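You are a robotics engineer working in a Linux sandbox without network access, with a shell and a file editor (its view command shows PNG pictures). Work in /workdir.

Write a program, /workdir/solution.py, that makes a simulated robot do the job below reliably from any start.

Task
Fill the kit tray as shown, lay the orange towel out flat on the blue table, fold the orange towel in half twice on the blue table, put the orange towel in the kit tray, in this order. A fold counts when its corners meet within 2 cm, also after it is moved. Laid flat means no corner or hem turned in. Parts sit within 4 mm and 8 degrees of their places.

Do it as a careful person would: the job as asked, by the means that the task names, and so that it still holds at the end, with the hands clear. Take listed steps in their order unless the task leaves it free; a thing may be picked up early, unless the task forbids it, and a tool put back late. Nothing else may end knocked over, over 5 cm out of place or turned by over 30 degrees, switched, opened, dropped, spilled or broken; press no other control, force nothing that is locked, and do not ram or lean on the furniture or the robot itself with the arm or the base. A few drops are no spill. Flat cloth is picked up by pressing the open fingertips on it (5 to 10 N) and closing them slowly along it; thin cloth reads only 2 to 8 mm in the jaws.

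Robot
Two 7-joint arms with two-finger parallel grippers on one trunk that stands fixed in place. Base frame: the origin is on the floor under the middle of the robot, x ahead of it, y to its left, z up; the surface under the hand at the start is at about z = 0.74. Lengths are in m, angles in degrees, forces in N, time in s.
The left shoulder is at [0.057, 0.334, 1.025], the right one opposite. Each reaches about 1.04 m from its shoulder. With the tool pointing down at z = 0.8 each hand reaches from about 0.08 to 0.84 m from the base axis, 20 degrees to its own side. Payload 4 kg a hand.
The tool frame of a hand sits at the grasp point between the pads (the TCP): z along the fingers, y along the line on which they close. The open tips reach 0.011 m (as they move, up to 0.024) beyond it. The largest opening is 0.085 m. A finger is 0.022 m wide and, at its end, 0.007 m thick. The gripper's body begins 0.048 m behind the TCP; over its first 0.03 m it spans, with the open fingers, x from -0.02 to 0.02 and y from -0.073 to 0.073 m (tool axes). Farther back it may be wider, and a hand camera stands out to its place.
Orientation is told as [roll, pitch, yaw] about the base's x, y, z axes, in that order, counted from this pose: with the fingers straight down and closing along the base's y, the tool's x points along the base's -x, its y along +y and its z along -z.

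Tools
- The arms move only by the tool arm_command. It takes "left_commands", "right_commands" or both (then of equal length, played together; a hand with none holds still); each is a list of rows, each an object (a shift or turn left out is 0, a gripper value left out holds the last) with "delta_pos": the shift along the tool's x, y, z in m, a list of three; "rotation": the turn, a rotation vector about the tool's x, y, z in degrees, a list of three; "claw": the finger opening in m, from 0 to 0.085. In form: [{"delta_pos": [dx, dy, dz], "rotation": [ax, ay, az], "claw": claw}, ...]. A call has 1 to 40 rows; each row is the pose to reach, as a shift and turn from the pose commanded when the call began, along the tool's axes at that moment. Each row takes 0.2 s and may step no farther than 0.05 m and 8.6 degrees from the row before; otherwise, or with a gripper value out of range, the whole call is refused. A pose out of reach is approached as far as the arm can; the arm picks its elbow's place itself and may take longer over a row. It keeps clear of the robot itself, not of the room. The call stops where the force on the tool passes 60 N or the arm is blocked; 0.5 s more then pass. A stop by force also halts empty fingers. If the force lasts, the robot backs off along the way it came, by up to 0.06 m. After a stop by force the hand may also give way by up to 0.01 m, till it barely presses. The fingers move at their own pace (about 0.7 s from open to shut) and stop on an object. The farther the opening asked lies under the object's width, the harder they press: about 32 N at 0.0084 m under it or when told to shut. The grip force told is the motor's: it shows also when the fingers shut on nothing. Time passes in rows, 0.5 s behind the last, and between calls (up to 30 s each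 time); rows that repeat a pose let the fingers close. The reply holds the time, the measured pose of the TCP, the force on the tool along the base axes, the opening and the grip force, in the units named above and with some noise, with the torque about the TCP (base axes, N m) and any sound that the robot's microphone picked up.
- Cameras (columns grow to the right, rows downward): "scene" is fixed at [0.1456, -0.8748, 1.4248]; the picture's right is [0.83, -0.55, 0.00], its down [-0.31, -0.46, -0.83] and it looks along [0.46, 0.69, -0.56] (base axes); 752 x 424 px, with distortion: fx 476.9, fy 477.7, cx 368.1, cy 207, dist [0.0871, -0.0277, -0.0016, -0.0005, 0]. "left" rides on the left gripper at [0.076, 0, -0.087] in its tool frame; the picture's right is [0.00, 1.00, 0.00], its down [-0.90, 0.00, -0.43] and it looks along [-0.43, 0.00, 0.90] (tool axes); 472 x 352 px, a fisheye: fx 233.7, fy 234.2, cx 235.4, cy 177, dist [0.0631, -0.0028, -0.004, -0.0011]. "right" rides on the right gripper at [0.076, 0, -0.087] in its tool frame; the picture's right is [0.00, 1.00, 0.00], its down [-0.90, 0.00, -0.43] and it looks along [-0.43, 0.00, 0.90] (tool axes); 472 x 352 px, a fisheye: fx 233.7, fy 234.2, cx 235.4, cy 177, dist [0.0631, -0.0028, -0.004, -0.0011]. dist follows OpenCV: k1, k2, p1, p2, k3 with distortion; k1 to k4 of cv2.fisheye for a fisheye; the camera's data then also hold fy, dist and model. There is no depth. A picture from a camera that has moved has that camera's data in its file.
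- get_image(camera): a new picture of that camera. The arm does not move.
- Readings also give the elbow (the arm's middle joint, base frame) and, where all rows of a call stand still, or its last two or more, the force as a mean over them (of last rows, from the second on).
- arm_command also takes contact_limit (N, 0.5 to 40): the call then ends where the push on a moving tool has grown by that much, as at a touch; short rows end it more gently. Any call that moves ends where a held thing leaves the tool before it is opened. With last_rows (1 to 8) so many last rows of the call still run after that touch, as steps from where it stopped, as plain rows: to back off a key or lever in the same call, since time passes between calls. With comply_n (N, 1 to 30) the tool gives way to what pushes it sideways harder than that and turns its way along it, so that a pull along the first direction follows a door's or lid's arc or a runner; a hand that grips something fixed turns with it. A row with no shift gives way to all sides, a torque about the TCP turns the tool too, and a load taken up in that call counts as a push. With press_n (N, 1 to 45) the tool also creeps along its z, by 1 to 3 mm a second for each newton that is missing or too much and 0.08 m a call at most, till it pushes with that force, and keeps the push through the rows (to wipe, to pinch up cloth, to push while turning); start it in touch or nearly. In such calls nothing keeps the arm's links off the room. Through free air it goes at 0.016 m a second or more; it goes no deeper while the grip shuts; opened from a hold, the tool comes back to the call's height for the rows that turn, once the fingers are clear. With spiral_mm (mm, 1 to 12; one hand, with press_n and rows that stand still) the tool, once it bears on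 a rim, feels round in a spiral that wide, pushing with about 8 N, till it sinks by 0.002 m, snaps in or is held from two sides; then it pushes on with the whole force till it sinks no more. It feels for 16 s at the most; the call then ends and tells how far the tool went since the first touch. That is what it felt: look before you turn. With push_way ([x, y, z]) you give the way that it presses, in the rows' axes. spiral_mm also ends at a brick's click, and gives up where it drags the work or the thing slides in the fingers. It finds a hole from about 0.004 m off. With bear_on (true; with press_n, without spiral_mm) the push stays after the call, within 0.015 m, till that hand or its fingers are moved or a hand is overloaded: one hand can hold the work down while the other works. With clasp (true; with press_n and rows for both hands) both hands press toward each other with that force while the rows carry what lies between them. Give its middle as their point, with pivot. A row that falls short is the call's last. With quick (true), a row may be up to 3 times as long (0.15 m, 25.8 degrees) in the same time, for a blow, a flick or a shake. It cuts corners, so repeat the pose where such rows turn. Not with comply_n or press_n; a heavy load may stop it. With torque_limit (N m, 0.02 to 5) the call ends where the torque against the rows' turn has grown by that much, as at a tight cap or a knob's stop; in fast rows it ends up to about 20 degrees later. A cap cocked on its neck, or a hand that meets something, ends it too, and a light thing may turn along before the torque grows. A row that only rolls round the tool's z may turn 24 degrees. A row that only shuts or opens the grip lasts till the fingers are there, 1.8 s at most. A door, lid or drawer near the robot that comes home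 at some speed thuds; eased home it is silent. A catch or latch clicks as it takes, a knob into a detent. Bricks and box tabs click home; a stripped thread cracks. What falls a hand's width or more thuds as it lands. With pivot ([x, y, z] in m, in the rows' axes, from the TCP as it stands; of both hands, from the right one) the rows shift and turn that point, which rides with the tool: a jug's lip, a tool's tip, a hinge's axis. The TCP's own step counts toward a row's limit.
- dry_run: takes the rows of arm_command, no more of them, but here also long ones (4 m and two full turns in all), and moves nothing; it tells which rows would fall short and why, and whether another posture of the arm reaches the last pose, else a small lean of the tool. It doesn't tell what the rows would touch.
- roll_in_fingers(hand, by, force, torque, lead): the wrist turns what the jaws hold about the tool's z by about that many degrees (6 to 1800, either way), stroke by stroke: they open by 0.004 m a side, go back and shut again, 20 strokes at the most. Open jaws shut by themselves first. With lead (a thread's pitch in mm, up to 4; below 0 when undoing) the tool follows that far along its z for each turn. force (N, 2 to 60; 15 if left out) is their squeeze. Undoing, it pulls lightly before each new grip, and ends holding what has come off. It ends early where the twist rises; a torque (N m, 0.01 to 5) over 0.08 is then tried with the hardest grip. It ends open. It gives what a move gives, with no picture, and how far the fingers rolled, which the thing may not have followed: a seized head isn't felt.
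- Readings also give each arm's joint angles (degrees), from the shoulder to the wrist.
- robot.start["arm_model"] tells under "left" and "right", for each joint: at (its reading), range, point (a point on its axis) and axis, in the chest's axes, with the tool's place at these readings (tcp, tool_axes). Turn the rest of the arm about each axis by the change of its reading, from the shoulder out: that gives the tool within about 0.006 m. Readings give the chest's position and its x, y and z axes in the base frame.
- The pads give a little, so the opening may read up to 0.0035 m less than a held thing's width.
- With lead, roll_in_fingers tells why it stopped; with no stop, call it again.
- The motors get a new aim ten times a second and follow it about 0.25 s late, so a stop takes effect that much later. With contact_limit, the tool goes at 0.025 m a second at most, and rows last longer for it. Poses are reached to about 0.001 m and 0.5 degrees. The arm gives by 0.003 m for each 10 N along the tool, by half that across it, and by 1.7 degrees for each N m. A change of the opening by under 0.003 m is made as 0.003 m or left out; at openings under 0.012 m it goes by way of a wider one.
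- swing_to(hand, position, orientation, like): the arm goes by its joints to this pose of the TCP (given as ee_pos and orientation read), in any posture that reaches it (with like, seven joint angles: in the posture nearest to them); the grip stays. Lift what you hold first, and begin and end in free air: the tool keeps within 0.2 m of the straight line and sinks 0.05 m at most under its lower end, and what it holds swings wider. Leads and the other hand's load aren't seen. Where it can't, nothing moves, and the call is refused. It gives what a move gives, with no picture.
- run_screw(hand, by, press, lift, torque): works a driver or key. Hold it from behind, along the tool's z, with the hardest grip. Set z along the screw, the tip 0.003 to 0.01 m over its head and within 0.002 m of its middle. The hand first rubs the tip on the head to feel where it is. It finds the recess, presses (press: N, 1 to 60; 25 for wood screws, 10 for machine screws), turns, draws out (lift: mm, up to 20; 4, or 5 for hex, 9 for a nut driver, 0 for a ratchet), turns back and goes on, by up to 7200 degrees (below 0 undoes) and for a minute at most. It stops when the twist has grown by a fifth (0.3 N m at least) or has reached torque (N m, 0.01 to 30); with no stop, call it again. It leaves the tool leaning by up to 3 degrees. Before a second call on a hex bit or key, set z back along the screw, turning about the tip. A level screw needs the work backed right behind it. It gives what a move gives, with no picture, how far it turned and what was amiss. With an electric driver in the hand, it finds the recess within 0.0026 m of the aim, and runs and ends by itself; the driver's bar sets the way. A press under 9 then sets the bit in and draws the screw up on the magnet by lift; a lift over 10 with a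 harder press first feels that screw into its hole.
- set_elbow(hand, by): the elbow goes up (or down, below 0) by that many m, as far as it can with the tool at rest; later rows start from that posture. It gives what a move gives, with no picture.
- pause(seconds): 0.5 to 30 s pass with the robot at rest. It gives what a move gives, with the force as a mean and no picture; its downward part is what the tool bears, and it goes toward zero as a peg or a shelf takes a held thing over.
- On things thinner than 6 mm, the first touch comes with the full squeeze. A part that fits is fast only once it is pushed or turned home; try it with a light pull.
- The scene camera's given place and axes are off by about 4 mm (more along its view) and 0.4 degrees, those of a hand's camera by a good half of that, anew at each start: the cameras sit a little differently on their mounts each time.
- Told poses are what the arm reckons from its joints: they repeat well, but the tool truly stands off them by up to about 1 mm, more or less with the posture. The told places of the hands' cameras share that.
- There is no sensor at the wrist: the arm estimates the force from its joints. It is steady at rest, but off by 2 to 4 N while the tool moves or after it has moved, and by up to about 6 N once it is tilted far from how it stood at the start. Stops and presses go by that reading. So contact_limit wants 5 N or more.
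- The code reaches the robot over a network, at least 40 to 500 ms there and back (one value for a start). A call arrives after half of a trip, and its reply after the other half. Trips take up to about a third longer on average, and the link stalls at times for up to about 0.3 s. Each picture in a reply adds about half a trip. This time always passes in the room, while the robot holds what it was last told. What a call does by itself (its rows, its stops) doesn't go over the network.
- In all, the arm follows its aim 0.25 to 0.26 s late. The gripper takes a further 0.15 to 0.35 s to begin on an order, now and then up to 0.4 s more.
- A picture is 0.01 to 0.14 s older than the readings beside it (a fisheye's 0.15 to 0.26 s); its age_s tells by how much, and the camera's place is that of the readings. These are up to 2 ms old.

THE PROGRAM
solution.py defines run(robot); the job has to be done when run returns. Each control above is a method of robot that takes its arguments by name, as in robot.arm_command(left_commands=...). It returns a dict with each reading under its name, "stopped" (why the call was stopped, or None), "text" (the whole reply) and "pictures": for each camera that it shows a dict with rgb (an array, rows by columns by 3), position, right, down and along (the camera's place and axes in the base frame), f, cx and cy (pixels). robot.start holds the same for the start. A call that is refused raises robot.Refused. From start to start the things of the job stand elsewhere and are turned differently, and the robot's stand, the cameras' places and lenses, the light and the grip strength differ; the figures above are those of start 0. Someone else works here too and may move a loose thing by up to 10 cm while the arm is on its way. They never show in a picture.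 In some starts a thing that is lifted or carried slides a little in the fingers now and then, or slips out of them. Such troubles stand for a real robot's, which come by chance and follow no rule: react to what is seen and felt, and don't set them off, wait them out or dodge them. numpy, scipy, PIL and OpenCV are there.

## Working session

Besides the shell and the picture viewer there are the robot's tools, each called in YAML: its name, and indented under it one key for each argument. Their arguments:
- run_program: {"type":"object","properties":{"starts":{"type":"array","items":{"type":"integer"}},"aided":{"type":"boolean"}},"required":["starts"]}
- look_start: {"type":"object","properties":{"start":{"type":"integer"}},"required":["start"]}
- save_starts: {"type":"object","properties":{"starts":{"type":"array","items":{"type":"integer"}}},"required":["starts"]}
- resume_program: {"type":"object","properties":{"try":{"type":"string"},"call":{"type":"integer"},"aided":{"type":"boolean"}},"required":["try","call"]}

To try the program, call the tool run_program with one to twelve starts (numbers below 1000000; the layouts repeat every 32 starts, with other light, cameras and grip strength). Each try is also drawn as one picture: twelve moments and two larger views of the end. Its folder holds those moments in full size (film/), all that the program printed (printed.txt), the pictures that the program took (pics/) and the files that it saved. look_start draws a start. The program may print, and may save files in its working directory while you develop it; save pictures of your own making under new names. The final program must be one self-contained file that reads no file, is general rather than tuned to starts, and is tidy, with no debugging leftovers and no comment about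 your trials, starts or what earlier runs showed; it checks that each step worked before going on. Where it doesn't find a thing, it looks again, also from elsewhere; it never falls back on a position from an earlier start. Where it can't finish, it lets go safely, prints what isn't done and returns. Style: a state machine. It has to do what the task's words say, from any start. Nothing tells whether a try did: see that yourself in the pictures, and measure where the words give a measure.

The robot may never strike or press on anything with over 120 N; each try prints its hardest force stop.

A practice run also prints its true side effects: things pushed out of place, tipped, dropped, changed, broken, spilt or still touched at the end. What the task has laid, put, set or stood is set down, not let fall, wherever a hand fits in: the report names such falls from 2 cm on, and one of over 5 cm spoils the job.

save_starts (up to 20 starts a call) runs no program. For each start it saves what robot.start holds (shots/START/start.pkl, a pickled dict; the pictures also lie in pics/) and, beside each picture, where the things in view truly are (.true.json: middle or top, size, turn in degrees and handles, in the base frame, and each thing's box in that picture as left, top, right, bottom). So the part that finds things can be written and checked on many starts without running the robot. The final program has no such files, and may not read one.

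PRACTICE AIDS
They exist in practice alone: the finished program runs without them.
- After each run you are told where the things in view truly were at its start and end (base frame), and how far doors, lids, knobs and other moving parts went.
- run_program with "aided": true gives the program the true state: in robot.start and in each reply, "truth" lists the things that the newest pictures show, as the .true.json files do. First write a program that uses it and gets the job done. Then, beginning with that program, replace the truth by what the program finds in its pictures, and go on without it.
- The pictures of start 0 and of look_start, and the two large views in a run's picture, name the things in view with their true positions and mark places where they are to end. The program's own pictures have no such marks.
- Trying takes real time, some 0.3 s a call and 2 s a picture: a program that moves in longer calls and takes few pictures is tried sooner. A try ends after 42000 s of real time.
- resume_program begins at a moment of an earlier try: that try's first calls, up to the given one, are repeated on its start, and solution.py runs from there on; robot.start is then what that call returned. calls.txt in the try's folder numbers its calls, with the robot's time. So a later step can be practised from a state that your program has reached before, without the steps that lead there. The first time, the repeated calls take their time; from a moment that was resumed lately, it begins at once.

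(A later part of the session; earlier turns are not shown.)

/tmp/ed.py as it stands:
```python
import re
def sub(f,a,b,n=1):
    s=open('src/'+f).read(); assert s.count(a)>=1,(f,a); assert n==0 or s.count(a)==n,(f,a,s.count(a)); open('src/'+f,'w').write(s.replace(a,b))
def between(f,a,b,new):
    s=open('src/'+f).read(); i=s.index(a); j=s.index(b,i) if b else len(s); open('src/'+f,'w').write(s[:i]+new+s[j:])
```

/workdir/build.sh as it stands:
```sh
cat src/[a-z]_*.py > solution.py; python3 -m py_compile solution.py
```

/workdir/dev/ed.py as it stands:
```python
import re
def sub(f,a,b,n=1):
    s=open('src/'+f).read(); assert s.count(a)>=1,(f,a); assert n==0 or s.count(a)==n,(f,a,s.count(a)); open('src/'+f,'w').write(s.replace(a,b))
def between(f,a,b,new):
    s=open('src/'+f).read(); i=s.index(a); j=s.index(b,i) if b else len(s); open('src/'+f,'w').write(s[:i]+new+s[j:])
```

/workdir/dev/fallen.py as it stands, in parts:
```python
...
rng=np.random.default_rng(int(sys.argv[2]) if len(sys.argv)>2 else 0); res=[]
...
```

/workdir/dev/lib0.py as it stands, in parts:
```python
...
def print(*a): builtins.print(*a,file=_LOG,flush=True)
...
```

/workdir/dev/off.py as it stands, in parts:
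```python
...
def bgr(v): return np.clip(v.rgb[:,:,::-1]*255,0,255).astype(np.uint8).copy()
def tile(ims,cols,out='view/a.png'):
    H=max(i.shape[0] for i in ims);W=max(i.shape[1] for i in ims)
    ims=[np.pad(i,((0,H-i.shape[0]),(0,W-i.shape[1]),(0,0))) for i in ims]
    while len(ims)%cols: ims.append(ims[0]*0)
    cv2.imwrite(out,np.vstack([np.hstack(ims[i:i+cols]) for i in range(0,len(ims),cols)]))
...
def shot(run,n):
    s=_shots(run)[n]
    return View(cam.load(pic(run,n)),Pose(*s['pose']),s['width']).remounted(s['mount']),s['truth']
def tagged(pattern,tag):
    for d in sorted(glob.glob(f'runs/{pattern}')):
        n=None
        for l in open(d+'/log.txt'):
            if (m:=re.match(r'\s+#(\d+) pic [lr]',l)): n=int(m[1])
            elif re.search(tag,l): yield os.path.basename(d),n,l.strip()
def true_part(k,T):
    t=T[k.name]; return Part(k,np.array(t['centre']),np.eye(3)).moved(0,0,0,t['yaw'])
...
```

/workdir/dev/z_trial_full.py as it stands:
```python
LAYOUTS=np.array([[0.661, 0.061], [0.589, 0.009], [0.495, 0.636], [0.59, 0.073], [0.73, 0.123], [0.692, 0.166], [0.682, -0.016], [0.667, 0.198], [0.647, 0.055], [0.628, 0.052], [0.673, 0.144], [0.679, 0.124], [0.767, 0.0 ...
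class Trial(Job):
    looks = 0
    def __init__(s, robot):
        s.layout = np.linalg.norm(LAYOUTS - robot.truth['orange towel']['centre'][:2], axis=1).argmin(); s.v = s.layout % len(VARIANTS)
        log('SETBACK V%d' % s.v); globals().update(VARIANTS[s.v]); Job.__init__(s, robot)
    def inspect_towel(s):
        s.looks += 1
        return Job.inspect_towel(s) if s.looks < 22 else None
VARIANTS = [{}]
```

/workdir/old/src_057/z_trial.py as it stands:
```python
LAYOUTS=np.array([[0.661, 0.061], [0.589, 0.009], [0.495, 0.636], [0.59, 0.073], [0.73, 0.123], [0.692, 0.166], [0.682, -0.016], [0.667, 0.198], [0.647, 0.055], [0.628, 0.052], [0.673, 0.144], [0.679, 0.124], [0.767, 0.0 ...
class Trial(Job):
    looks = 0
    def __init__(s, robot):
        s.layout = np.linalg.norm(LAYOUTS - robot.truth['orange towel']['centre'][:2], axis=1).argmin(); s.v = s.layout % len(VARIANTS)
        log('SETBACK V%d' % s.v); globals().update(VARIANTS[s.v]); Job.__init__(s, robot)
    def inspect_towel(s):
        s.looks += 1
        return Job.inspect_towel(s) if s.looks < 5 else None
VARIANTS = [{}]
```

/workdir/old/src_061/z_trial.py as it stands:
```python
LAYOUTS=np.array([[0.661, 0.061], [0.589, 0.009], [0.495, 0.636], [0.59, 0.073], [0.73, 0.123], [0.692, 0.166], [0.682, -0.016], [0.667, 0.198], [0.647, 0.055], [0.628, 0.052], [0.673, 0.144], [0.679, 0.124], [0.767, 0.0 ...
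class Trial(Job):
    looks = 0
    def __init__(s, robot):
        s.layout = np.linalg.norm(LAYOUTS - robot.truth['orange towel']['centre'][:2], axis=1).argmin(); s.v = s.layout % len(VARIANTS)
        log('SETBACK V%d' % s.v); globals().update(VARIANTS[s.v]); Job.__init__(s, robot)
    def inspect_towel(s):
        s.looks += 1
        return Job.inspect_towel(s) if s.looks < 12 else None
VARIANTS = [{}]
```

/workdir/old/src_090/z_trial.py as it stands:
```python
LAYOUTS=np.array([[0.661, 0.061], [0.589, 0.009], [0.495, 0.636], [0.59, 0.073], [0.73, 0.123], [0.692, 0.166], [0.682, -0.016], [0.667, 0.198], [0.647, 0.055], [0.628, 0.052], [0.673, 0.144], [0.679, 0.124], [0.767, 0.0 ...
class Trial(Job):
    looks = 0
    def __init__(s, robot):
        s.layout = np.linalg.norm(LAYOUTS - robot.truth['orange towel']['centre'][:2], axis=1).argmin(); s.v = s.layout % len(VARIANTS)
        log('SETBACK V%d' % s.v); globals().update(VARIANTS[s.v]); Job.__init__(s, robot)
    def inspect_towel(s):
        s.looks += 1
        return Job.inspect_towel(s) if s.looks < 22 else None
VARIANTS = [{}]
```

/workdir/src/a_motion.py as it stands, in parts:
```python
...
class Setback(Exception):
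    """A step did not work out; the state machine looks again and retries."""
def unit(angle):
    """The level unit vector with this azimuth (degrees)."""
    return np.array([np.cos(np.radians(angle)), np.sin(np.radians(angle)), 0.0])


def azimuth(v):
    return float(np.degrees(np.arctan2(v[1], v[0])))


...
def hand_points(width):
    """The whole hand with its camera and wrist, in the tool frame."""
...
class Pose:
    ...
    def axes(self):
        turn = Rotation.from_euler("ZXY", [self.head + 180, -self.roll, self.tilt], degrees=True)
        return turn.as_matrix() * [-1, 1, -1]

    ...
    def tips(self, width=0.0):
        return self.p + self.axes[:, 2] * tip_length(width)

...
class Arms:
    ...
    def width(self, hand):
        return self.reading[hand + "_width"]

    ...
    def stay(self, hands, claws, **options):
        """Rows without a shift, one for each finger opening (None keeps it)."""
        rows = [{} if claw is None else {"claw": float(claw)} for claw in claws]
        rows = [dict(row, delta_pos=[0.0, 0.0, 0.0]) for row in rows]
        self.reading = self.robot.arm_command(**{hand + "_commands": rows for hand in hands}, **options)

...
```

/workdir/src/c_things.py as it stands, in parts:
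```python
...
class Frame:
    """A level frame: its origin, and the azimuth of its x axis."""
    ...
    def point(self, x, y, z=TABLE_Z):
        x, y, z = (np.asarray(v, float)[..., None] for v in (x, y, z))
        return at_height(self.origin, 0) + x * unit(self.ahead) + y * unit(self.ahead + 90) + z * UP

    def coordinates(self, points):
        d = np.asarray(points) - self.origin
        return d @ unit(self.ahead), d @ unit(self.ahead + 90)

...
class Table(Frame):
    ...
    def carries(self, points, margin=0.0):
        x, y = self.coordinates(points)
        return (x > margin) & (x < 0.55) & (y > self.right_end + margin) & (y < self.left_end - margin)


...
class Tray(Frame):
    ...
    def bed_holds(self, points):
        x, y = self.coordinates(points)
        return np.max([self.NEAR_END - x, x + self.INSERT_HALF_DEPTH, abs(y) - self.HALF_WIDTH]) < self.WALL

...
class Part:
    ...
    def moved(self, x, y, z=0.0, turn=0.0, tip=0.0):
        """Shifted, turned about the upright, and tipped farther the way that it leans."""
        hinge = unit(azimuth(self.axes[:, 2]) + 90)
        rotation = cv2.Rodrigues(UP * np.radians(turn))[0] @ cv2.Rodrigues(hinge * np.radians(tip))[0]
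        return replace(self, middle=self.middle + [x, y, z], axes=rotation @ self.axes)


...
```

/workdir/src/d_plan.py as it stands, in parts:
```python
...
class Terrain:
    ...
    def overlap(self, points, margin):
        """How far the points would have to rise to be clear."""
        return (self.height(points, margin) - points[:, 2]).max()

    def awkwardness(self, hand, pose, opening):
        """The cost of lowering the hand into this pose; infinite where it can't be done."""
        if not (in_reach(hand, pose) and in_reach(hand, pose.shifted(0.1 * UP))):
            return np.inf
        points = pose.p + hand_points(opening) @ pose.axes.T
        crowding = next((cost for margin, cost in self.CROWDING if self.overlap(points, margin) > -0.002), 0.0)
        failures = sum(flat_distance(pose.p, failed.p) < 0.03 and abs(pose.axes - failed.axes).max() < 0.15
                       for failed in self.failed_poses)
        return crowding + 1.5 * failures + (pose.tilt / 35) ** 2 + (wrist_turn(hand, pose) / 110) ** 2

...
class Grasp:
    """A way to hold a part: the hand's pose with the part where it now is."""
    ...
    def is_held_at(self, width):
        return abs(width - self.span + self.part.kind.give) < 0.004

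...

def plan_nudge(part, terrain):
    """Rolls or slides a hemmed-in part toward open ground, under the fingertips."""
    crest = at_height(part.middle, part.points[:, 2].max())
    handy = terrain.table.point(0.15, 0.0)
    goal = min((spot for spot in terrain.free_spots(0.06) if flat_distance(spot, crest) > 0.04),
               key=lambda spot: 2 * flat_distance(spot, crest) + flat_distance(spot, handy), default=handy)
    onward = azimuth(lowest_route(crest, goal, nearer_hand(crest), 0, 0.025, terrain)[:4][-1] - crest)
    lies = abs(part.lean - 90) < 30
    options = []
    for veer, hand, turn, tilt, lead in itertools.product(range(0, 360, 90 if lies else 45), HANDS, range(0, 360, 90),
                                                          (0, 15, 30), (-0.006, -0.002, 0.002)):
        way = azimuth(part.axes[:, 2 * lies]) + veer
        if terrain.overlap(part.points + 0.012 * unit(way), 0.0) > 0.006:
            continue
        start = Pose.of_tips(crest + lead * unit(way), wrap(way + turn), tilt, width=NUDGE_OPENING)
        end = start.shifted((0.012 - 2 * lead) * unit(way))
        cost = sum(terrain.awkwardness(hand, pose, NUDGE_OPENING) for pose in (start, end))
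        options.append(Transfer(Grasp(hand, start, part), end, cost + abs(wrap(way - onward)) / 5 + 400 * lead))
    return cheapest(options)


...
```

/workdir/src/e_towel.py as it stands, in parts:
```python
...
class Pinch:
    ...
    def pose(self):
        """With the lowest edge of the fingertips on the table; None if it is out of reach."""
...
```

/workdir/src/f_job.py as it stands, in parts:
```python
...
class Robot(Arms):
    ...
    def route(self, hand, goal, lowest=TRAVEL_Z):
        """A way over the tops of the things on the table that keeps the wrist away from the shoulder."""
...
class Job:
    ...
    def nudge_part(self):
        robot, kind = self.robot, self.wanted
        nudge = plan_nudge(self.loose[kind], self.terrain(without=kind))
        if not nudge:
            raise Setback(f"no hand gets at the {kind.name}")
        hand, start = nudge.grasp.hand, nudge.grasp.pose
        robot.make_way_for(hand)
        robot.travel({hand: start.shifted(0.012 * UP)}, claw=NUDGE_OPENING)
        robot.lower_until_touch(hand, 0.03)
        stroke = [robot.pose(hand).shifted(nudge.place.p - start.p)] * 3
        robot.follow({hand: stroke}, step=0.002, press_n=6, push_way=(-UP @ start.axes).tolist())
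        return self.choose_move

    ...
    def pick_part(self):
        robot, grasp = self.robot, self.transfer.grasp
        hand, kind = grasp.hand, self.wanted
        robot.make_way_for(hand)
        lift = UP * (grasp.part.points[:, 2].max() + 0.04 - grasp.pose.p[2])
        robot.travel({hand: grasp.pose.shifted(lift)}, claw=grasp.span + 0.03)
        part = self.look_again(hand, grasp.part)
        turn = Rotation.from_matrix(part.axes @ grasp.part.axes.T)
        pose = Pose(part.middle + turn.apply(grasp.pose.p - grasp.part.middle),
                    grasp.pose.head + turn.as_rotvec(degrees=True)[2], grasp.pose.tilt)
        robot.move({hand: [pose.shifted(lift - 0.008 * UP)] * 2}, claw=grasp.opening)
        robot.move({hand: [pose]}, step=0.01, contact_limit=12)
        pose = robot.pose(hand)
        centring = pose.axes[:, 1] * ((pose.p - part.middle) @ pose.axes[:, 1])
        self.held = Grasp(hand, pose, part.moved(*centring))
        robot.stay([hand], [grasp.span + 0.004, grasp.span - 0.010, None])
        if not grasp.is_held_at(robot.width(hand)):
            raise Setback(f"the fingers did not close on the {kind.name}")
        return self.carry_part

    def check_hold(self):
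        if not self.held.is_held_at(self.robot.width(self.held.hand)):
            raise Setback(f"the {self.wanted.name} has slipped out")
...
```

```bash
cd /workdir && rm -f view/a.png && python3 - <<'E'
exec(open('dev/off.py').read())
ims=[]
for r,n,l in tagged('097_start233','PART scent (close|again)'):
    v,T=shot(r,n); t=T['kit tray_top']; p=T['scent vial']
    f=Frame(np.array(t['top'])+.157*unit(t['yaw']+90),t['yaw']+90)
    if len(ims)<14 or n>560: print(n,l[11:17],'tray',t['top'][:2],t['yaw'],'vial in tray',np.round(f.coordinates(np.array(p['centre'])),3),p['centre'][2],p['yaw'],p['tilt'])
    ims.append((n,bgr(v)))
tile([ims[i][1] for i in (4,9,11)],3)
E
grep -n "class Tray" -A48 src/c_things.py; awk '/STATE pick_part/{n++} n==6' runs/097_start233/log.txt | head -24 | cut -c1-200
```

```text
159 close  tray [0.545, -0.445] -90.0 vial in tray [-0.254  0.768] 0.773 136.0 0
163 again  tray [0.545, -0.445] -90.0 vial in tray [-0.254  0.768] 0.773 136.0 0
192 close  tray [0.546, -0.442] -89.0 vial in tray [0.012 0.166] 0.773 54.0 0
195 again  tray [0.546, -0.442] -89.0 vial in tray [0.012 0.166] 0.773 54.0 0
218 close  tray [0.546, -0.442] -89.0 vial in tray [-0.114  0.096] 0.755 -86.0 90
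227 close  tray [0.546, -0.442] -89.0 vial in tray [-0.115  0.102] 0.755 -87.0 90
236 close  tray [0.546, -0.442] -89.0 vial in tray [-0.091  0.103] 0.755 -87.0 90
245 close  tray [0.546, -0.442] -89.0 vial in tray [-0.114  0.102] 0.755 -87.0 90
254 close  tray [0.546, -0.442] -89.0 vial in tray [-0.09   0.104] 0.755 -86.0 90
257 again  tray [0.546, -0.442] -89.0 vial in tray [-0.09   0.104] 0.755 -86.0 90
280 close  tray [0.582, -0.366] -80.0 vial in tray [-0.091  0.112] 0.755 100.0 90
283 again  tray [0.582, -0.366] -80.0 vial in tray [-0.091  0.112] 0.755 100.0 90
306 close  tray [0.595, -0.294] -73.0 vial in tray [-0.091  0.112] 0.755 107.0 90
310 again  tray [0.595, -0.294] -73.0 vial in tray [-0.091  0.112] 0.755 107.0 90
563 close  tray [0.616, -0.308] -98.0 vial in tray [-0.138 -0.104] 0.755 82.0 90
572 close  tray [0.616, -0.308] -98.0 vial in tray [-0.16  -0.105] 0.755 82.0 90
581 close  tray [0.616, -0.308] -98.0 vial in tray [-0.137 -0.104] 0.755 82.0 90
590 close  tray [0.616, -0.308] -98.0 vial in tray [-0.159 -0.104] 0.755 82.0 90
55:class Tray(Frame):
56-    """The origin is the middle of the row of pockets."""
57-    FLOOR_Z, SEAT_Z, INSERT_Z, RIM_Z = 0.744, 0.748, 0.770, 0.772
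58-    HALF_WIDTH, NEAR_END, FAR_END, WALL = 0.126, -0.282, 0.038, 0.005
59-    INSERT_HALF_DEPTH = 0.034
60-
61-    def pocket(self, kind):
62-        return self.point(0, kind.pocket_y, self.SEAT_Z)
63-
64-    @property
65-    def bed_middle(self):
66-        """The bed is the dark compartment that takes the towel."""
67-        return self.point((self.NEAR_END - self.INSERT_HALF_DEPTH) / 2, 0)
68-
69-    def bed_corners(self):
70-        return self.point([self.NEAR_END, -self.INSERT_HALF_DEPTH] * 2,
71-                          [self.HALF_WIDTH] * 2 + [-self.HALF_WIDTH] * 2, self.RIM_Z)
72-
73-    def bed_holds(self, points):
74-        x, y = self.coordinates(points)
75-        return np.max([self.NEAR_END - x, x + self.INSERT_HALF_DEPTH, abs(y) - self.HALF_WIDTH]) < self.WALL
76-
77-    def surface_z(self, points):
78-        """The height of the tray, or of the table beside it, under these points."""
79-        x, y = self.coordinates(points)
80-        inside = np.minimum(np.minimum(x - self.NEAR_END, self.FAR_END - x), self.HALF_WIDTH - abs(y))
81-        return np.select([inside < 0, inside < self.WALL, x > -self.INSERT_HALF_DEPTH],
82-                         [TABLE_Z, self.RIM_Z, self.INSERT_Z], self.FLOOR_Z)
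83-
84-
85-@lru_cache
86-def insert_edges():
87-    """Points on the edges of the light insert, and the directions toward their light side."""
88-    def rectangle(y, half_x, half_y, light):
89-        for sign in (1, -1):
90-            for s in np.arange(0.003 - half_y, half_y - 0.002, 0.003):
91-                yield sign * half_x, y + s, sign * light, 0
92-            for s in np.arange(0.003 - half_x, half_x - 0.002, 0.003):
93-                yield s, y + sign * half_y, 0, sign * light
94-
95-    rows = list(rectangle(0, Tray.INSERT_HALF_DEPTH, Tray.HALF_WIDTH - 0.0035, -1))
96-    for kind in KIT:
97-        if kind.is_round:
98-            radius = kind.width / 2 + 0.001
99-            rows += [(radius * np.cos(a), kind.pocket_y + radius * np.sin(a), np.cos(a), np.sin(a))
100-                     for a in np.arange(0, 2 * np.pi, 0.003 / radius)]
101-        else:
102-            rows += rectangle(kind.pocket_y, kind.length / 2 + 0.001, kind.width / 2 + 0.001, 1)
103-    return np.array(rows).T
STATE pick_part
   #160 358.5 l [0.3646, 0.7762, 1.0417] [0.1, 15.1, -124.7] F [0.5, -1.0, 0.9] w 0.0852 0.0 q [-42, 22, 21, 83, -10, 62, 9]  
   #161 366.8 r [0.45, 0.3195, 0.8437] [0.1, 20.0, -120.1] F [0.8, 0.4, 1.0] w 0.052 0.1 q [54, 59, -12, 52, 14, 50, -6]  
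   #162 368.5 r [0.4499, 0.3195, 0.8437] [0.1, 20.0, -120.1] F [0.8, 0.3, 0.8] w 0.052 0.1 q [54, 59, -12, 52, 14, 50, -6]  
   #163 pic right
PART scent again q0.78 [-0.1  0.7  0. ] lean 0/0 
   #164 370.1 r [0.4458, 0.3206, 0.8374] [0.1, 20.0, -120.1] F [1.1, -1.4, 1.3] w 0.044 0.1 q [54, 59, -12, 53, 14, 49, -6]  
   #165 372.6 r [0.4462, 0.3215, 0.7942] [0.1, 20.0, -120.1] F [2.0, -2.8, 2.2] w 0.044 0.0 q [55, 62, -12, 54, 14, 44, -7] {'contact_limit': 12} 
   #166 374.6 r [0.4462, 0.3216, 0.7947] [0.1, 20.0, -119.6] F [1.7, -2.6, 2.1] w 0.0216 33.6 q [54, 62, -12, 54, 14, 44, -6]  
STATE carry_part
CARRY 50 [0.011 0.011 0.011 0.011 0.011 0.011 0.011 0.011 0.011 0.011 0.011 0.011 0.022 0.051 0.023 0.049 0.049]
   #167 383.4 r [0.6167, -0.3076, 0.8439] [-0.3, 19.8, -100.5] F [-0.8, -2.3, -0.8] w 0.0216 34.4 q [-32, 53, -45, 82, 18, 54, 71]  
   #168 386.9 r [0.7029, -0.4409, 0.8433] [0.0, 19.9, -90.1] F [0.3, -2.6, 1.1] w 0.0216 34.2 q [-31, 69, -44, 41, 21, 82, 96]  
STATE insert_part
   #169 387.9 r [0.703, -0.4411, 0.8433] [0.1, 20.1, -90.2] F [-0.1, -3.2, 1.2] w 0.0216 34.5 q [-31, 69, -44, 41, 21, 82, 96]  
   #170 pic right
TRAY share 0.34 [-0.5 -2.2] -0.1
PART scent held [  0.  -16.3  10.1] lean 0/8 
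   #171 389.6 r [0.7023, -0.4394, 0.839] [0.1, 20.0, -90.1] F [1.5, -3.0, 1.7] w 0.0216 34.7 q [-31, 69, -44, 42, 21, 81, 96]  
   #172 391.4 r [0.7025, -0.4394, 0.8346] [0.1, 19.9, -89.6] F [1.7, -1.4, 1.0] w 0.0216 34.0 q [-31, 69, -44, 42, 21, 81, 96] {'contact_limit': 7} ["stopped in row 5 (right hand): the force on the to
DEPTH 32.4
DEPTH 32.4
SETBACK the scent vial does not go into its pocket
STATE recover
```

View /workdir/view/a.png

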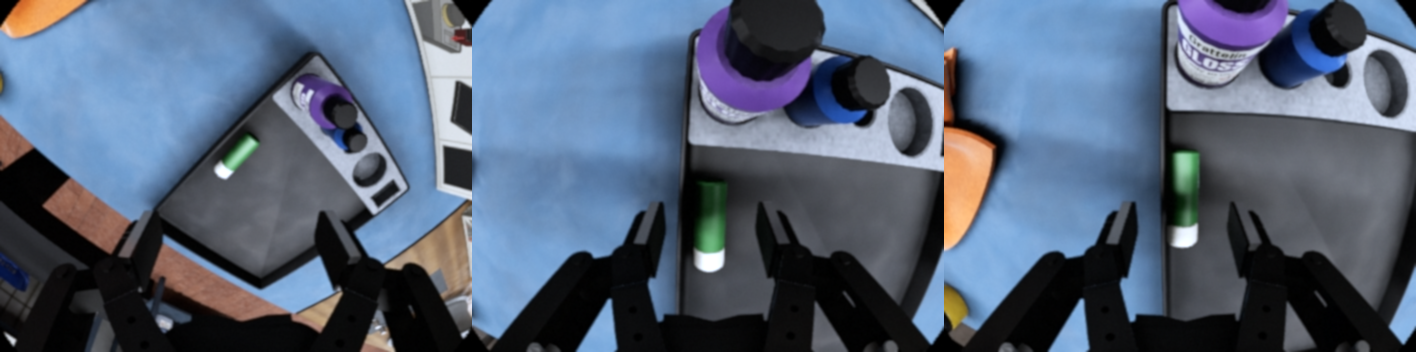

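```bash
cd /workdir && cat dev/fallen.py; awk '/STATE pick_part/{n++} n==8' runs/097_start233/log.txt | head -16 | cut -c1-150; grep -n "^KIT" -B32 -A12 src/c_things.py; grep -n "^class Part" -A50 src/c_things.py
```

```text
# fallen.py count seed: planner-level simulation of parts fallen near their routes
exec(open('dev/off.py').read())
import time
log=lambda *a:None
rng=np.random.default_rng(int(sys.argv[2]) if len(sys.argv)>2 else 0); res=[]
while len(res)<int(sys.argv[1]):
    s=rng.integers(32); th={}
    for c in ('scene','left','right'):
        for t in json.load(open(f'shots/{s}/pics/000_{c}.true.json'))['things']: th[t['name']+('_top' if 'top' in t else '')]=t
    f=th['blue table_top']['yaw']+90; c=np.array(th['blue table_top']['top']); a=c@unit(f+90)
    tb=Table(unit(f)*(c@unit(f)-.364),f,a-.64,a+.64); tr=Tray(np.array(th['kit tray_top']['top'])+.157*unit(f),f)
    if s==2: tr=replace(tr,origin=tr.origin+[-.08,.015,0])
    tw=np.array(th['orange towel']['corners']+th['orange towel']['own_corners']); tw=tw[cv2.convexHull(np.float32(tw[:,:2]),returnPoints=False).ravel()]
    tw=tw.mean(0)+.85*(tw-tw.mean(0))
    i=len(res)%5; k=KIT[i]
    if k.name not in th: continue
    T=Terrain(tb,tr,[seated(q,tr) for q in KIT[:i]]+[true_part(q,th) for q in KIT[i+1:] if q.name in th],[tw],[])
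    p=true_part(k,th); route=[]
    for _ in range(3):
        m=plan_transfer(p,tr,T)
        if not m: break
        route+=[m.grasp.carried_to(q).middle for q in carry_path(m.grasp,m.grasp.pose,m.place,T)]
        if m.into_pocket: break
        p=m.grasp.carried_to(m.place)
    if not route: continue
    while 1:
        at=route[rng.integers(len(route))]+rng.normal(0,.04,3)
        ax=Rotation.from_euler('ZYZ',[rng.uniform(0,360),90 if rng.random()<.85 or i<3 else 180,rng.choice([0,90])],degrees=True).as_matrix()
        p=Part(k,at,ax); z=float(tr.surface_z(p.middle)); p=p.moved(0,0,z-p.points[:,2].min())
        if tb.carries(at,.01) and z<.771 and T.overlap(p.points,0)<.001 and (z>.76 or np.ptp(tr.surface_z(p.points))<.001): break
    o='';t0=time.time(); az=azimuth(p.axes[:,2])-f; lean=p.lean; x,y=tr.coordinates(at); p0=p
    for n in range(20):
        m=plan_transfer(p,tr,T)
        if not m:
            m=plan_nudge(p,T)
            if not m: o+=' FAIL'; break
            d=(m.place.p-m.grasp.pose.p); d/=1+(k.is_round and abs(d@p.axes[:,2])<.004 and p.lean<135)
            while T.overlap(p.points+d,0)>.006: d*=.8
            o+=' N%.0f'%wrap(azimuth(d)-f); p=p.moved(*d); continue
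        o+=' %s t%d>%d c%.0f'%(m.grasp.hand[0],m.grasp.pose.tilt,m.place.tilt,m.cost)
        if m.into_pocket: break
        p=m.grasp.carried_to(m.place)
    else: o=' FAIL loop'+o
    res.append(('FAIL' in o,n,time.time()-t0))
    if 'FAIL' in o or 'N' in o: print(s,k.name[:4],'edge %.2f at %.2f %.2f z%.3f az%.0f l%.0f'%(tb.origin[0],x,y,z,az,lean),o[:90],flush=True)
print('fail, moves, time',np.mean(res,0),np.max(res,0))
STATE pick_part
   #255 591.2 r [0.6251, -0.3361, 0.8054] [0.0, 15.0, -175.5] F [-0.2, 0.4, 0.3] w 0.0524 0.0 q [-2, 41, -1, 97, -2, 26, 8]  
   #256 592.2 r [0.6247, -0.336, 0.8057] [0.0, 15.0, -175.5] F [0.0, 0.4, 0.0] w 0.0524 0.0 q [-2, 41, -1, 97, -2, 26, 8]  
   #257 pic right
PART scent again q0.81 [-2.8 -0.4 -0.5] lean 90/90 
   #258 593.8 r [0.6217, -0.337, 0.7971] [0.0, 15.0, -177.4] F [1.4, -0.6, 1.1] w 0.0444 0.0 q [-1, 42, 0, 98, -3, 25, 6]  
   #259 595.4 r [0.6222, -0.3369, 0.7748] [0.0, 15.0, -177.4] F [0.5, 0.2, 0.4] w 0.0444 0.0 q [-1, 44, 0, 99, -3, 22, 6] {'contact_limit': 12} 
   #260 602.0 r [0.6214, -0.3369, 0.7755] [-0.1, 15.1, -178.1] F [-0.2, 0.1, 3.0] w 0.0245 40.8 q [-1, 44, 0, 99, -3, 22, 6]  
SETBACK the fingers did not close on the scent vial
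STATE recover
   #261 604.9 r [0.6363, -0.24, 0.793] [0.1, 15.1, -170.3] F [0.1, 0.1, -2.8] w 0.0248 41.1 q [9, 44, 0, 94, -1, 27, 2]  
   #262 606.9 r [0.6365, -0.2403, 0.7757] [0.2, 15.3, -170.1] F [0.3, -2.0, 2.6] w 0.0245 40.5 q [9, 46, 0, 95, -1, 24, 2] {'contact_limit': 7} ["stop
   #263 608.6 r [0.6363, -0.2403, 0.7755] [0.2, 15.1, -170.1] F [-1.0, -3.2, 1.9] w 0.026 0.0 q [9, 46, 0, 94, -1, 24, 2]  
   #264 609.6 l [0.3661, 0.7762, 1.0392] [0.2, 15.1, -124.8] F [-0.3, -0.3, 0.1] w 0.0848 0.0 q [-47, 22, 13, 83, -7, 61, 6]  
   #265 611.7 r [0.6361, -0.2401, 0.9104] [0.2, 15.1, -170.2] F [-0.8, -1.8, 0.0] w 0.026 0.1 q [9, 34, 0, 88, 0, 43, 2]  
   #266 617.1 r [0.3651, -0.7759, 1.0395] [-0.3, 15.0, 124.8] F [-0.7, 0.6, 1.7] w 0.0852 0.0 q [-41, 22, 22, 83, -11, 62, 10]  
180-    return tray if share > 0.4 else None
181-
182-
183-# ---------------------------------------------------------------- the kit's parts
184-
185-def rings(*profile):
186-    """Points of a solid of revolution, from (radius, height) pairs."""
187-    return np.array([r * unit(a) + z * UP for r, z in profile for a in range(0, 360, 15)])
188-
189-
190-@dataclass(frozen=True, eq=False)
191-class Kind:
192-    """A part of the kit; its own z runs from the foot to the cap."""
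193-    name: str
194-    width: float
195-    length: float
196-    height: float
197-    grip_height: float
198-    pocket_y: float
199-    body_colour: int
200-    body: np.ndarray
201-    cap_colour: int
202-    cap: np.ndarray
203-    labelled: bool = False
204-    give: float = 0.0015  # how much less than its width it reads in the jaws
205-
206-    @property
207-    def is_round(self):
208-        return self.width == self.length
209-
210-
211-# In the order of the card's steps.
212:KIT = [
213-    Kind("gloss bottle", 0.038, 0.038, 0.117, 0.069, 0.0974,
214-         PURPLE, rings((0.018, 0), (0.019, 0.002), (0.019, 0.045), (0.019, 0.088), (0.0103, 0.098)),
215-         DARK, rings((0.0103, 0.098), (0.0103, 0.117)), labelled=True),
216-    Kind("rain repellent bottle", 0.032, 0.032, 0.086, 0.046, 0.0494,
217-         BLUE, rings((0.015, 0), (0.016, 0.002), (0.016, 0.03), (0.016, 0.061), (0.0098, 0.070)),
218-         DARK, rings((0.0098, 0.070), (0.0098, 0.086)), labelled=True),
219-    Kind("scent vial", 0.022, 0.022, 0.066, 0.046, 0.0086,
220-         GREEN, rings((0.0105, 0), (0.0105, 0.047)), LIGHT, rings((0.0105, 0.047), (0.0095, 0.066))),
221-    Kind("wax pot", 0.052, 0.052, 0.048, 0.042, -0.0433,
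222-         YELLOW, rings((0.0255, 0), (0.0255, 0.036)), DARK, rings((0.025, 0.036), (0.025, 0.048))),
223-    Kind("applicator block", 0.028, 0.042, 0.052, 0.044, -0.0993,
224-         RED, box_points((-0.014, 0.014), (-0.021, 0.021), (0, 0.042), 0.02),
230:class Part:
231-    kind: Kind
232-    middle: np.ndarray
233-    axes: np.ndarray
234-    is_seated: bool = False
235-
236-    def place(self, points):
237-        """From the part's own frame into the base frame."""
238-        return self.middle + (points - UP * self.kind.height / 2) @ self.axes.T
239-
240-    @property
241-    def points(self):
242-        return self.place(np.vstack([self.kind.body, self.kind.cap]))
243-
244-    def contains_any(self, points):
245-        own = (points - self.middle) @ self.axes + UP * self.kind.height / 2
246-        return any(((own > solid.min(0)) & (own < solid.max(0))).all(1).any()
247-                   for solid in (self.kind.body, self.kind.cap))
248-
249-    @property
250-    def lean(self):
251-        return np.degrees(np.arccos(np.clip(self.axes[2, 2], -1, 1)))
252-
253-    def moved(self, x, y, z=0.0, turn=0.0, tip=0.0):
254-        """Shifted, turned about the upright, and tipped farther the way that it leans."""
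255-        hinge = unit(azimuth(self.axes[:, 2]) + 90)
256-        rotation = cv2.Rodrigues(UP * np.radians(turn))[0] @ cv2.Rodrigues(hinge * np.radians(tip))[0]
257-        return replace(self, middle=self.middle + [x, y, z], axes=rotation @ self.axes)
258-
259-
260-def seated(kind, tray):
261-    """The part as it stands in its pocket."""
262-    axes = Rotation.from_euler("z", tray.ahead + 90, degrees=True).as_matrix()
263-    return Part(kind, tray.pocket(kind) + UP * kind.height / 2, axes, is_seated=True)
264-
265-
266-class Match:
267-    """Tells how well a part in a given pose agrees with the colours in one picture."""
268-    ZOOM = 3
269-
270-    def __init__(self, kind, view, tray):
271-        self.view = view
272-        body, cap = np.full((2, ORANGE + 1), -0.4, np.float32)
273-        body[[GREY, LIGHT, BLUISH]] = (0, 0.4, 0.5) if kind.labelled else (-0.5, -0.8, -0.2)
274-        cap[[DARK, GREY, LIGHT, BLUISH]] = (0.8, 0.5, -0.2, 0.1) if kind.cap_colour == DARK else (-0.4, 0.3, 0.8, 0.1)
275-        body[[TABLE, kind.body_colour]], cap[[TABLE, kind.body_colour]] = (-1, 1), -1
276-        body[[UNSEEN, OTHER]] = cap[[UNSEEN, OTHER]] = 0
277-        bed = np.zeros_like(view.labels)
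278-        convex_fill(bed, view.project(tray.bed_corners()), 1)
279-        dark_anyway = bed & np.isin(view.labels, (DARK, GREY))
280-        layers = [np.minimum(worth[view.labels], 1 - dark_anyway) for worth in (body, cap)]
```

```bash
cd /workdir && python3 - <<'E'
exec(open('dev/ed.py').read())
sub('d_plan.py','''        points = pose.p + hand_points(opening) @ pose.axes.T
        crowding''','''        between_tips = pose.tips(opening) + np.outer(np.linspace(-opening, opening, 20) / 2, pose.axes[:, 1])
        points = np.vstack([pose.p + hand_points(opening) @ pose.axes.T, between_tips])
        crowding''')
sub('d_plan.py','''def plan_nudge(part, terrain):''','''def plan_nudge(part, tray, terrain):''')
sub('d_plan.py','''    onward = azimuth(lowest_route''','''    if tray.bed_holds(part.points):
        goal = tray.bed_middle
    onward = azimuth(lowest_route''')
sub('f_job.py','plan_nudge(self.loose[kind], self.terrain','plan_nudge(self.loose[kind], self.tray, self.terrain')
sub('f_job.py','''        centring = pose.axes[:, 1] * ((pose.p - part.middle) @ pose.axes[:, 1])
        self.held = Grasp(hand, pose, part.moved(*centring))
        robot.stay([hand], [grasp.span + 0.004, grasp.span - 0.010, None])
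        if not grasp.is_held_at(robot.width(hand)):
            raise Setback(f"the fingers did not close on the {kind.name}")
''','''        robot.stay([hand], [grasp.span + 0.004, grasp.span - 0.010, None])
        if not grasp.is_held_at(robot.width(hand)):
            robot.stay([hand], [grasp.opening, None])
            raise Setback(f"the fingers did not close on the {kind.name}")
        centring = pose.axes[:, 1] * ((pose.p - part.middle) @ pose.axes[:, 1])
        self.held = Grasp(hand, pose, part.moved(*centring))
''')
s=open('dev/fallen.py').read().replace('plan_nudge(p,T)','plan_nudge(p,tr,T)')
open('dev/fallen.py','w').write(s)
a=s.index('    p=true_part(k,th); route'); b=s.index('    while 1:')
s=s[:a]+s[b:]
s=s.replace("at=route[rng.integers(len(route))]+rng.normal(0,.04,3)","at=tr.point(rng.uniform(-.28,-.03),rng.uniform(-.12,.12),.76)")
s=s.replace("[rng.uniform(0,360),90 if rng.random()<.85 or i<3 else 180,","[f+rng.integers(4)*90+rng.normal(0,8),90 if rng.random()<.7 else 0 if i<3 or rng.random()<.5 else 180,")
s=s.replace("if tb.carries(at,.01) and","if T.overlap(p.points,.010)>.01 and")
open('dev/fallen_bed.py','w').write(s)
E
for s in 1 2 3 4; do python3 dev/fallen_bed.py 25 $s > /tmp/fb$s.txt & done; wait; cat /tmp/fb?.txt | grep -E "FAIL|fail"; cat /tmp/fb?.txt | grep scen | head -12
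```

```text
fail, moves, time [0.    1.4   1.821] [0.     3.     3.5672]
fail, moves, time [0.     1.68   1.9246] [0.     5.     8.2721]
fail, moves, time [0.     1.56   1.8776] [0.     4.     7.9464]
fail, moves, time [0.     1.04   1.5318] [0.     3.     3.3128]
4 scen edge 0.43 at -0.20 0.10 z0.744 az-3 l90  N-93 r t-25>64 c8 r t10>10 c1
24 scen edge 0.38 at -0.22 -0.10 z0.744 az-173 l90  N97 r t0>0 c7 l t-35>55 c6 r t0>0 c1
26 scen edge 0.48 at -0.13 0.11 z0.744 az4 l90  N-86 N-86 N-86 r t0>0 c4 r t-35>55 c6 r t20>20 c4
25 scen edge 0.38 at -0.09 -0.10 z0.744 az-7 l90  N83 N83 r t0>0 c4 l t-35>55 c5 r t0>0 c0
15 scen edge 0.43 at -0.12 -0.10 z0.744 az175 l90  N85 N85 r t0>0 c3 l t-35>55 c6 r t10>10 c1
14 scen edge 0.38 at -0.25 0.00 z0.744 az-83 l90  N7 r t-35>55 c8 r t0>0 c1
19 scen edge 0.38 at -0.26 0.06 z0.744 az94 l90  N4 r t0>0 c7 l t-35>55 c6 r t0>0 c1
```

```bash
cd /workdir; printf '\nclass Trial(Job):\n    def choose_move(s): return None if len(s.filled) > 2 else Job.choose_move(s)\n' > src/z_trial.py; sh build.sh
```

```text
(no output)
```

resume_program:
  try: "097_start233"
  call: 266
  aided: true

```text
start 233: the program ran to its end; ended at 1009 s after 185 calls; force stops 0; side effects: none; picture: runs/098_start233/film.png
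truly, at the start (base frame, m): gloss bottle middle [0.555, 0.437, 0.798], turned -23.0 degrees; rain repellent bottle middle [0.452, 0.219, 0.783], turned -95.0 degrees; scent vial middle [0.448, 0.323, 0.773], turned 136.0 degrees; wax pot middle [0.416, 0.028, 0.764], turned 95.0 degrees; applicator block middle [0.647, 0.226, 0.766], turned -175.0 degrees; orange towel middle [0.628, 0.051, 0.76], its own corners [[0.67, 0.138, 0.744], [0.726, 0.0, 0.744], [0.638, -0.09, 0.758], [0.52, 0.183, 0.743]], 35% lying open; blue table top [0.744, -0.11, 0.74], turned -90.0 degrees; kit tray top [0.545, -0.445, 0.744], turned -90.0 degrees
truly, at the end (base frame, m): gloss bottle middle [0.72, -0.244, 0.806], turned -96.0 degrees; rain repellent bottle middle [0.728, -0.291, 0.791], turned 67.0 degrees; scent vial middle [0.734, -0.331, 0.781], turned 132.0 degrees; wax pot middle [0.416, 0.028, 0.764], turned 95.0 degrees; applicator block middle [0.647, 0.226, 0.766], turned -175.0 degrees; orange towel middle [0.628, 0.051, 0.76], its own corners [[0.67, 0.138, 0.744], [0.726, 0.0, 0.744], [0.638, -0.091, 0.758], [0.52, 0.183, 0.743]], 35% lying open; blue table top [0.744, -0.11, 0.74], turned -90.0 degrees; kit tray top [0.582, -0.366, 0.744], turned -80.0 degrees; kit tray middle [0.616, -0.36, 0.756], turned -80.0 degrees
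Setback in carry_part: a move ended early (stopped in row 6 (right hand): the held thing left the tool; the commanded pose is now the measured one)
```

```bash
cd /workdir && d=$(ls -dt runs/* | head -1); echo $d; grep -E "^(STATE [np]|SETB|PART sc|PLAN|Trace|[A-Za-z]*Error)" $d/log.txt | tr '\n' ';' | cut -c1-2500
```

```text
runs/098_start233
PART scent survey [ 1.6 -3.4 16.5] lean 90/90 ;PART scent survey [ 0.9 -2.8 11.5] lean 90/90 ;PART scent survey [ 1.2 -2.   9.7] lean 89/90 ;PART scent close [-1.  -0.9 -0.5] lean 90/90 ;STATE nudge_part;PART scent close [-0.6 -1.  -0.5] lean 90/90 ;STATE nudge_part;PART scent close [-1.2 -0.6 -0.5] lean 90/90 ;STATE nudge_part;PART scent close [-0.9 -0.7 -0.5] lean 90/90 ;STATE nudge_part;PART scent close [-1.6 -0.1 -0.5] lean 90/90 ;PLAN right <0.647 -0.280 0.775 h10 t15 r0> <0.484 -0.044 0.771 h34 t15 r0> 2.069209564202795 False;STATE pick_part;PART scent again q0.94 [-2.9 -0.4 -0.5] lean 90/90 ;SETBACK a move ended early (stopped in row 6 (right hand): the held thing left the tool; the commanded pose is now the measured one);PART scent survey [1.2 0.8 8. ] lean 87/90 ;PART scent close [-1.4  0.2 -0.5] lean 90/90 ;PLAN right <0.657 -0.345 0.770 h2 t0 r0> <0.489 -0.041 0.766 h34 t0 r0> 0.6010382153515718 False;STATE pick_part;PART scent again q0.84 [-2.8  0.7 -0.5] lean 90/90 ;PART scent close [-0.  -0.3 -0.5] lean 90/90 ;PLAN left <0.454 -0.064 0.768 h-146 t-35 r0> <0.461 -0.040 0.798 h-43 t55 r0> 5.510965870392497 False;STATE pick_part;PART scent again q0.68 [ 0.5 -0.3 -0.5] lean 90/90 ;PART scent close [0.  0.8 0. ] lean 0/0 ;PLAN right <0.473 -0.051 0.795 h45 t10 r0> <0.735 -0.329 0.803 h-65 t10 r0> 1.7282941762519641 True;STATE pick_part;PART scent again q0.81 [-0.4  1.   0. ] lean 0/0 ;PART scent held [ 0.6 -0.4  0.1] lean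 0/1 ;PART scent close SEATED [1.7 0.  0. ] lean 0/0 ;
```

```bash
cd /workdir; cp dev/z_trial_full.py src/z_trial.py; cat final.py; python3 final.py; cp solution.py old/solution_099.py; rm -rf old/src_099; cp -r src old/src_099; head -30 solution.py; tail -5 solution.py; python3 -m pyflakes solution.py 2>&1 | head
```

```text
import glob,re
s=''.join(open(f).read() for f in sorted(glob.glob('src/[a-y]_*.py')))
s=''.join(l for l in s.splitlines(True) if not re.match(r'\s*(log|check_tray|check_part|check_towel|check_glance)\(',l))
s=s[:s.index('def run(robot):')]+'def run(robot):\n    Job(robot).run()\n'
s=re.sub(r'\n+(# -{60,} [^\n]*)\n',r'\n\n\n\1\n',s)
open('solution.py','w').write(s); compile(s,'solution.py','exec')
print(len(s.splitlines()),'lines; long:',[i+1 for i,l in enumerate(s.splitlines()) if len(l)>120])
1989 lines; long: []
import copy
import itertools
from dataclasses import dataclass, replace
from functools import cached_property, lru_cache

import cv2
import numpy as np
from scipy import ndimage
from scipy.optimize import least_squares
from scipy.sparse import csr_matrix
from scipy.sparse.csgraph import dijkstra
from scipy.spatial import cKDTree
from scipy.spatial.transform import Rotation


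# ---------------------------------------------------------------- geometry

HANDS = ("left", "right")
SIDE = {"left": 1.0, "right": -1.0}
SHOULDER = {hand: np.array([0.057, 0.334 * SIDE[hand], 1.025]) for hand in HANDS}
UPPER_ARM, FOREARM, WRIST_BEHIND_TCP = 0.42, 0.314, 0.31
WRIST_REACH = 0.718
OPEN = 0.085
TABLE_Z = 0.74
UP = np.array([0.0, 0.0, 1.0])


class Setback(Exception):
    """A step did not work out; the state machine looks again and retries."""

        return self.finish if is_stowed and self.corners_meet(FAR_RIGHT, 5) else self.shake_out


def run(robot):
    Job(robot).run()
python3.13: No module named pyflakes
```

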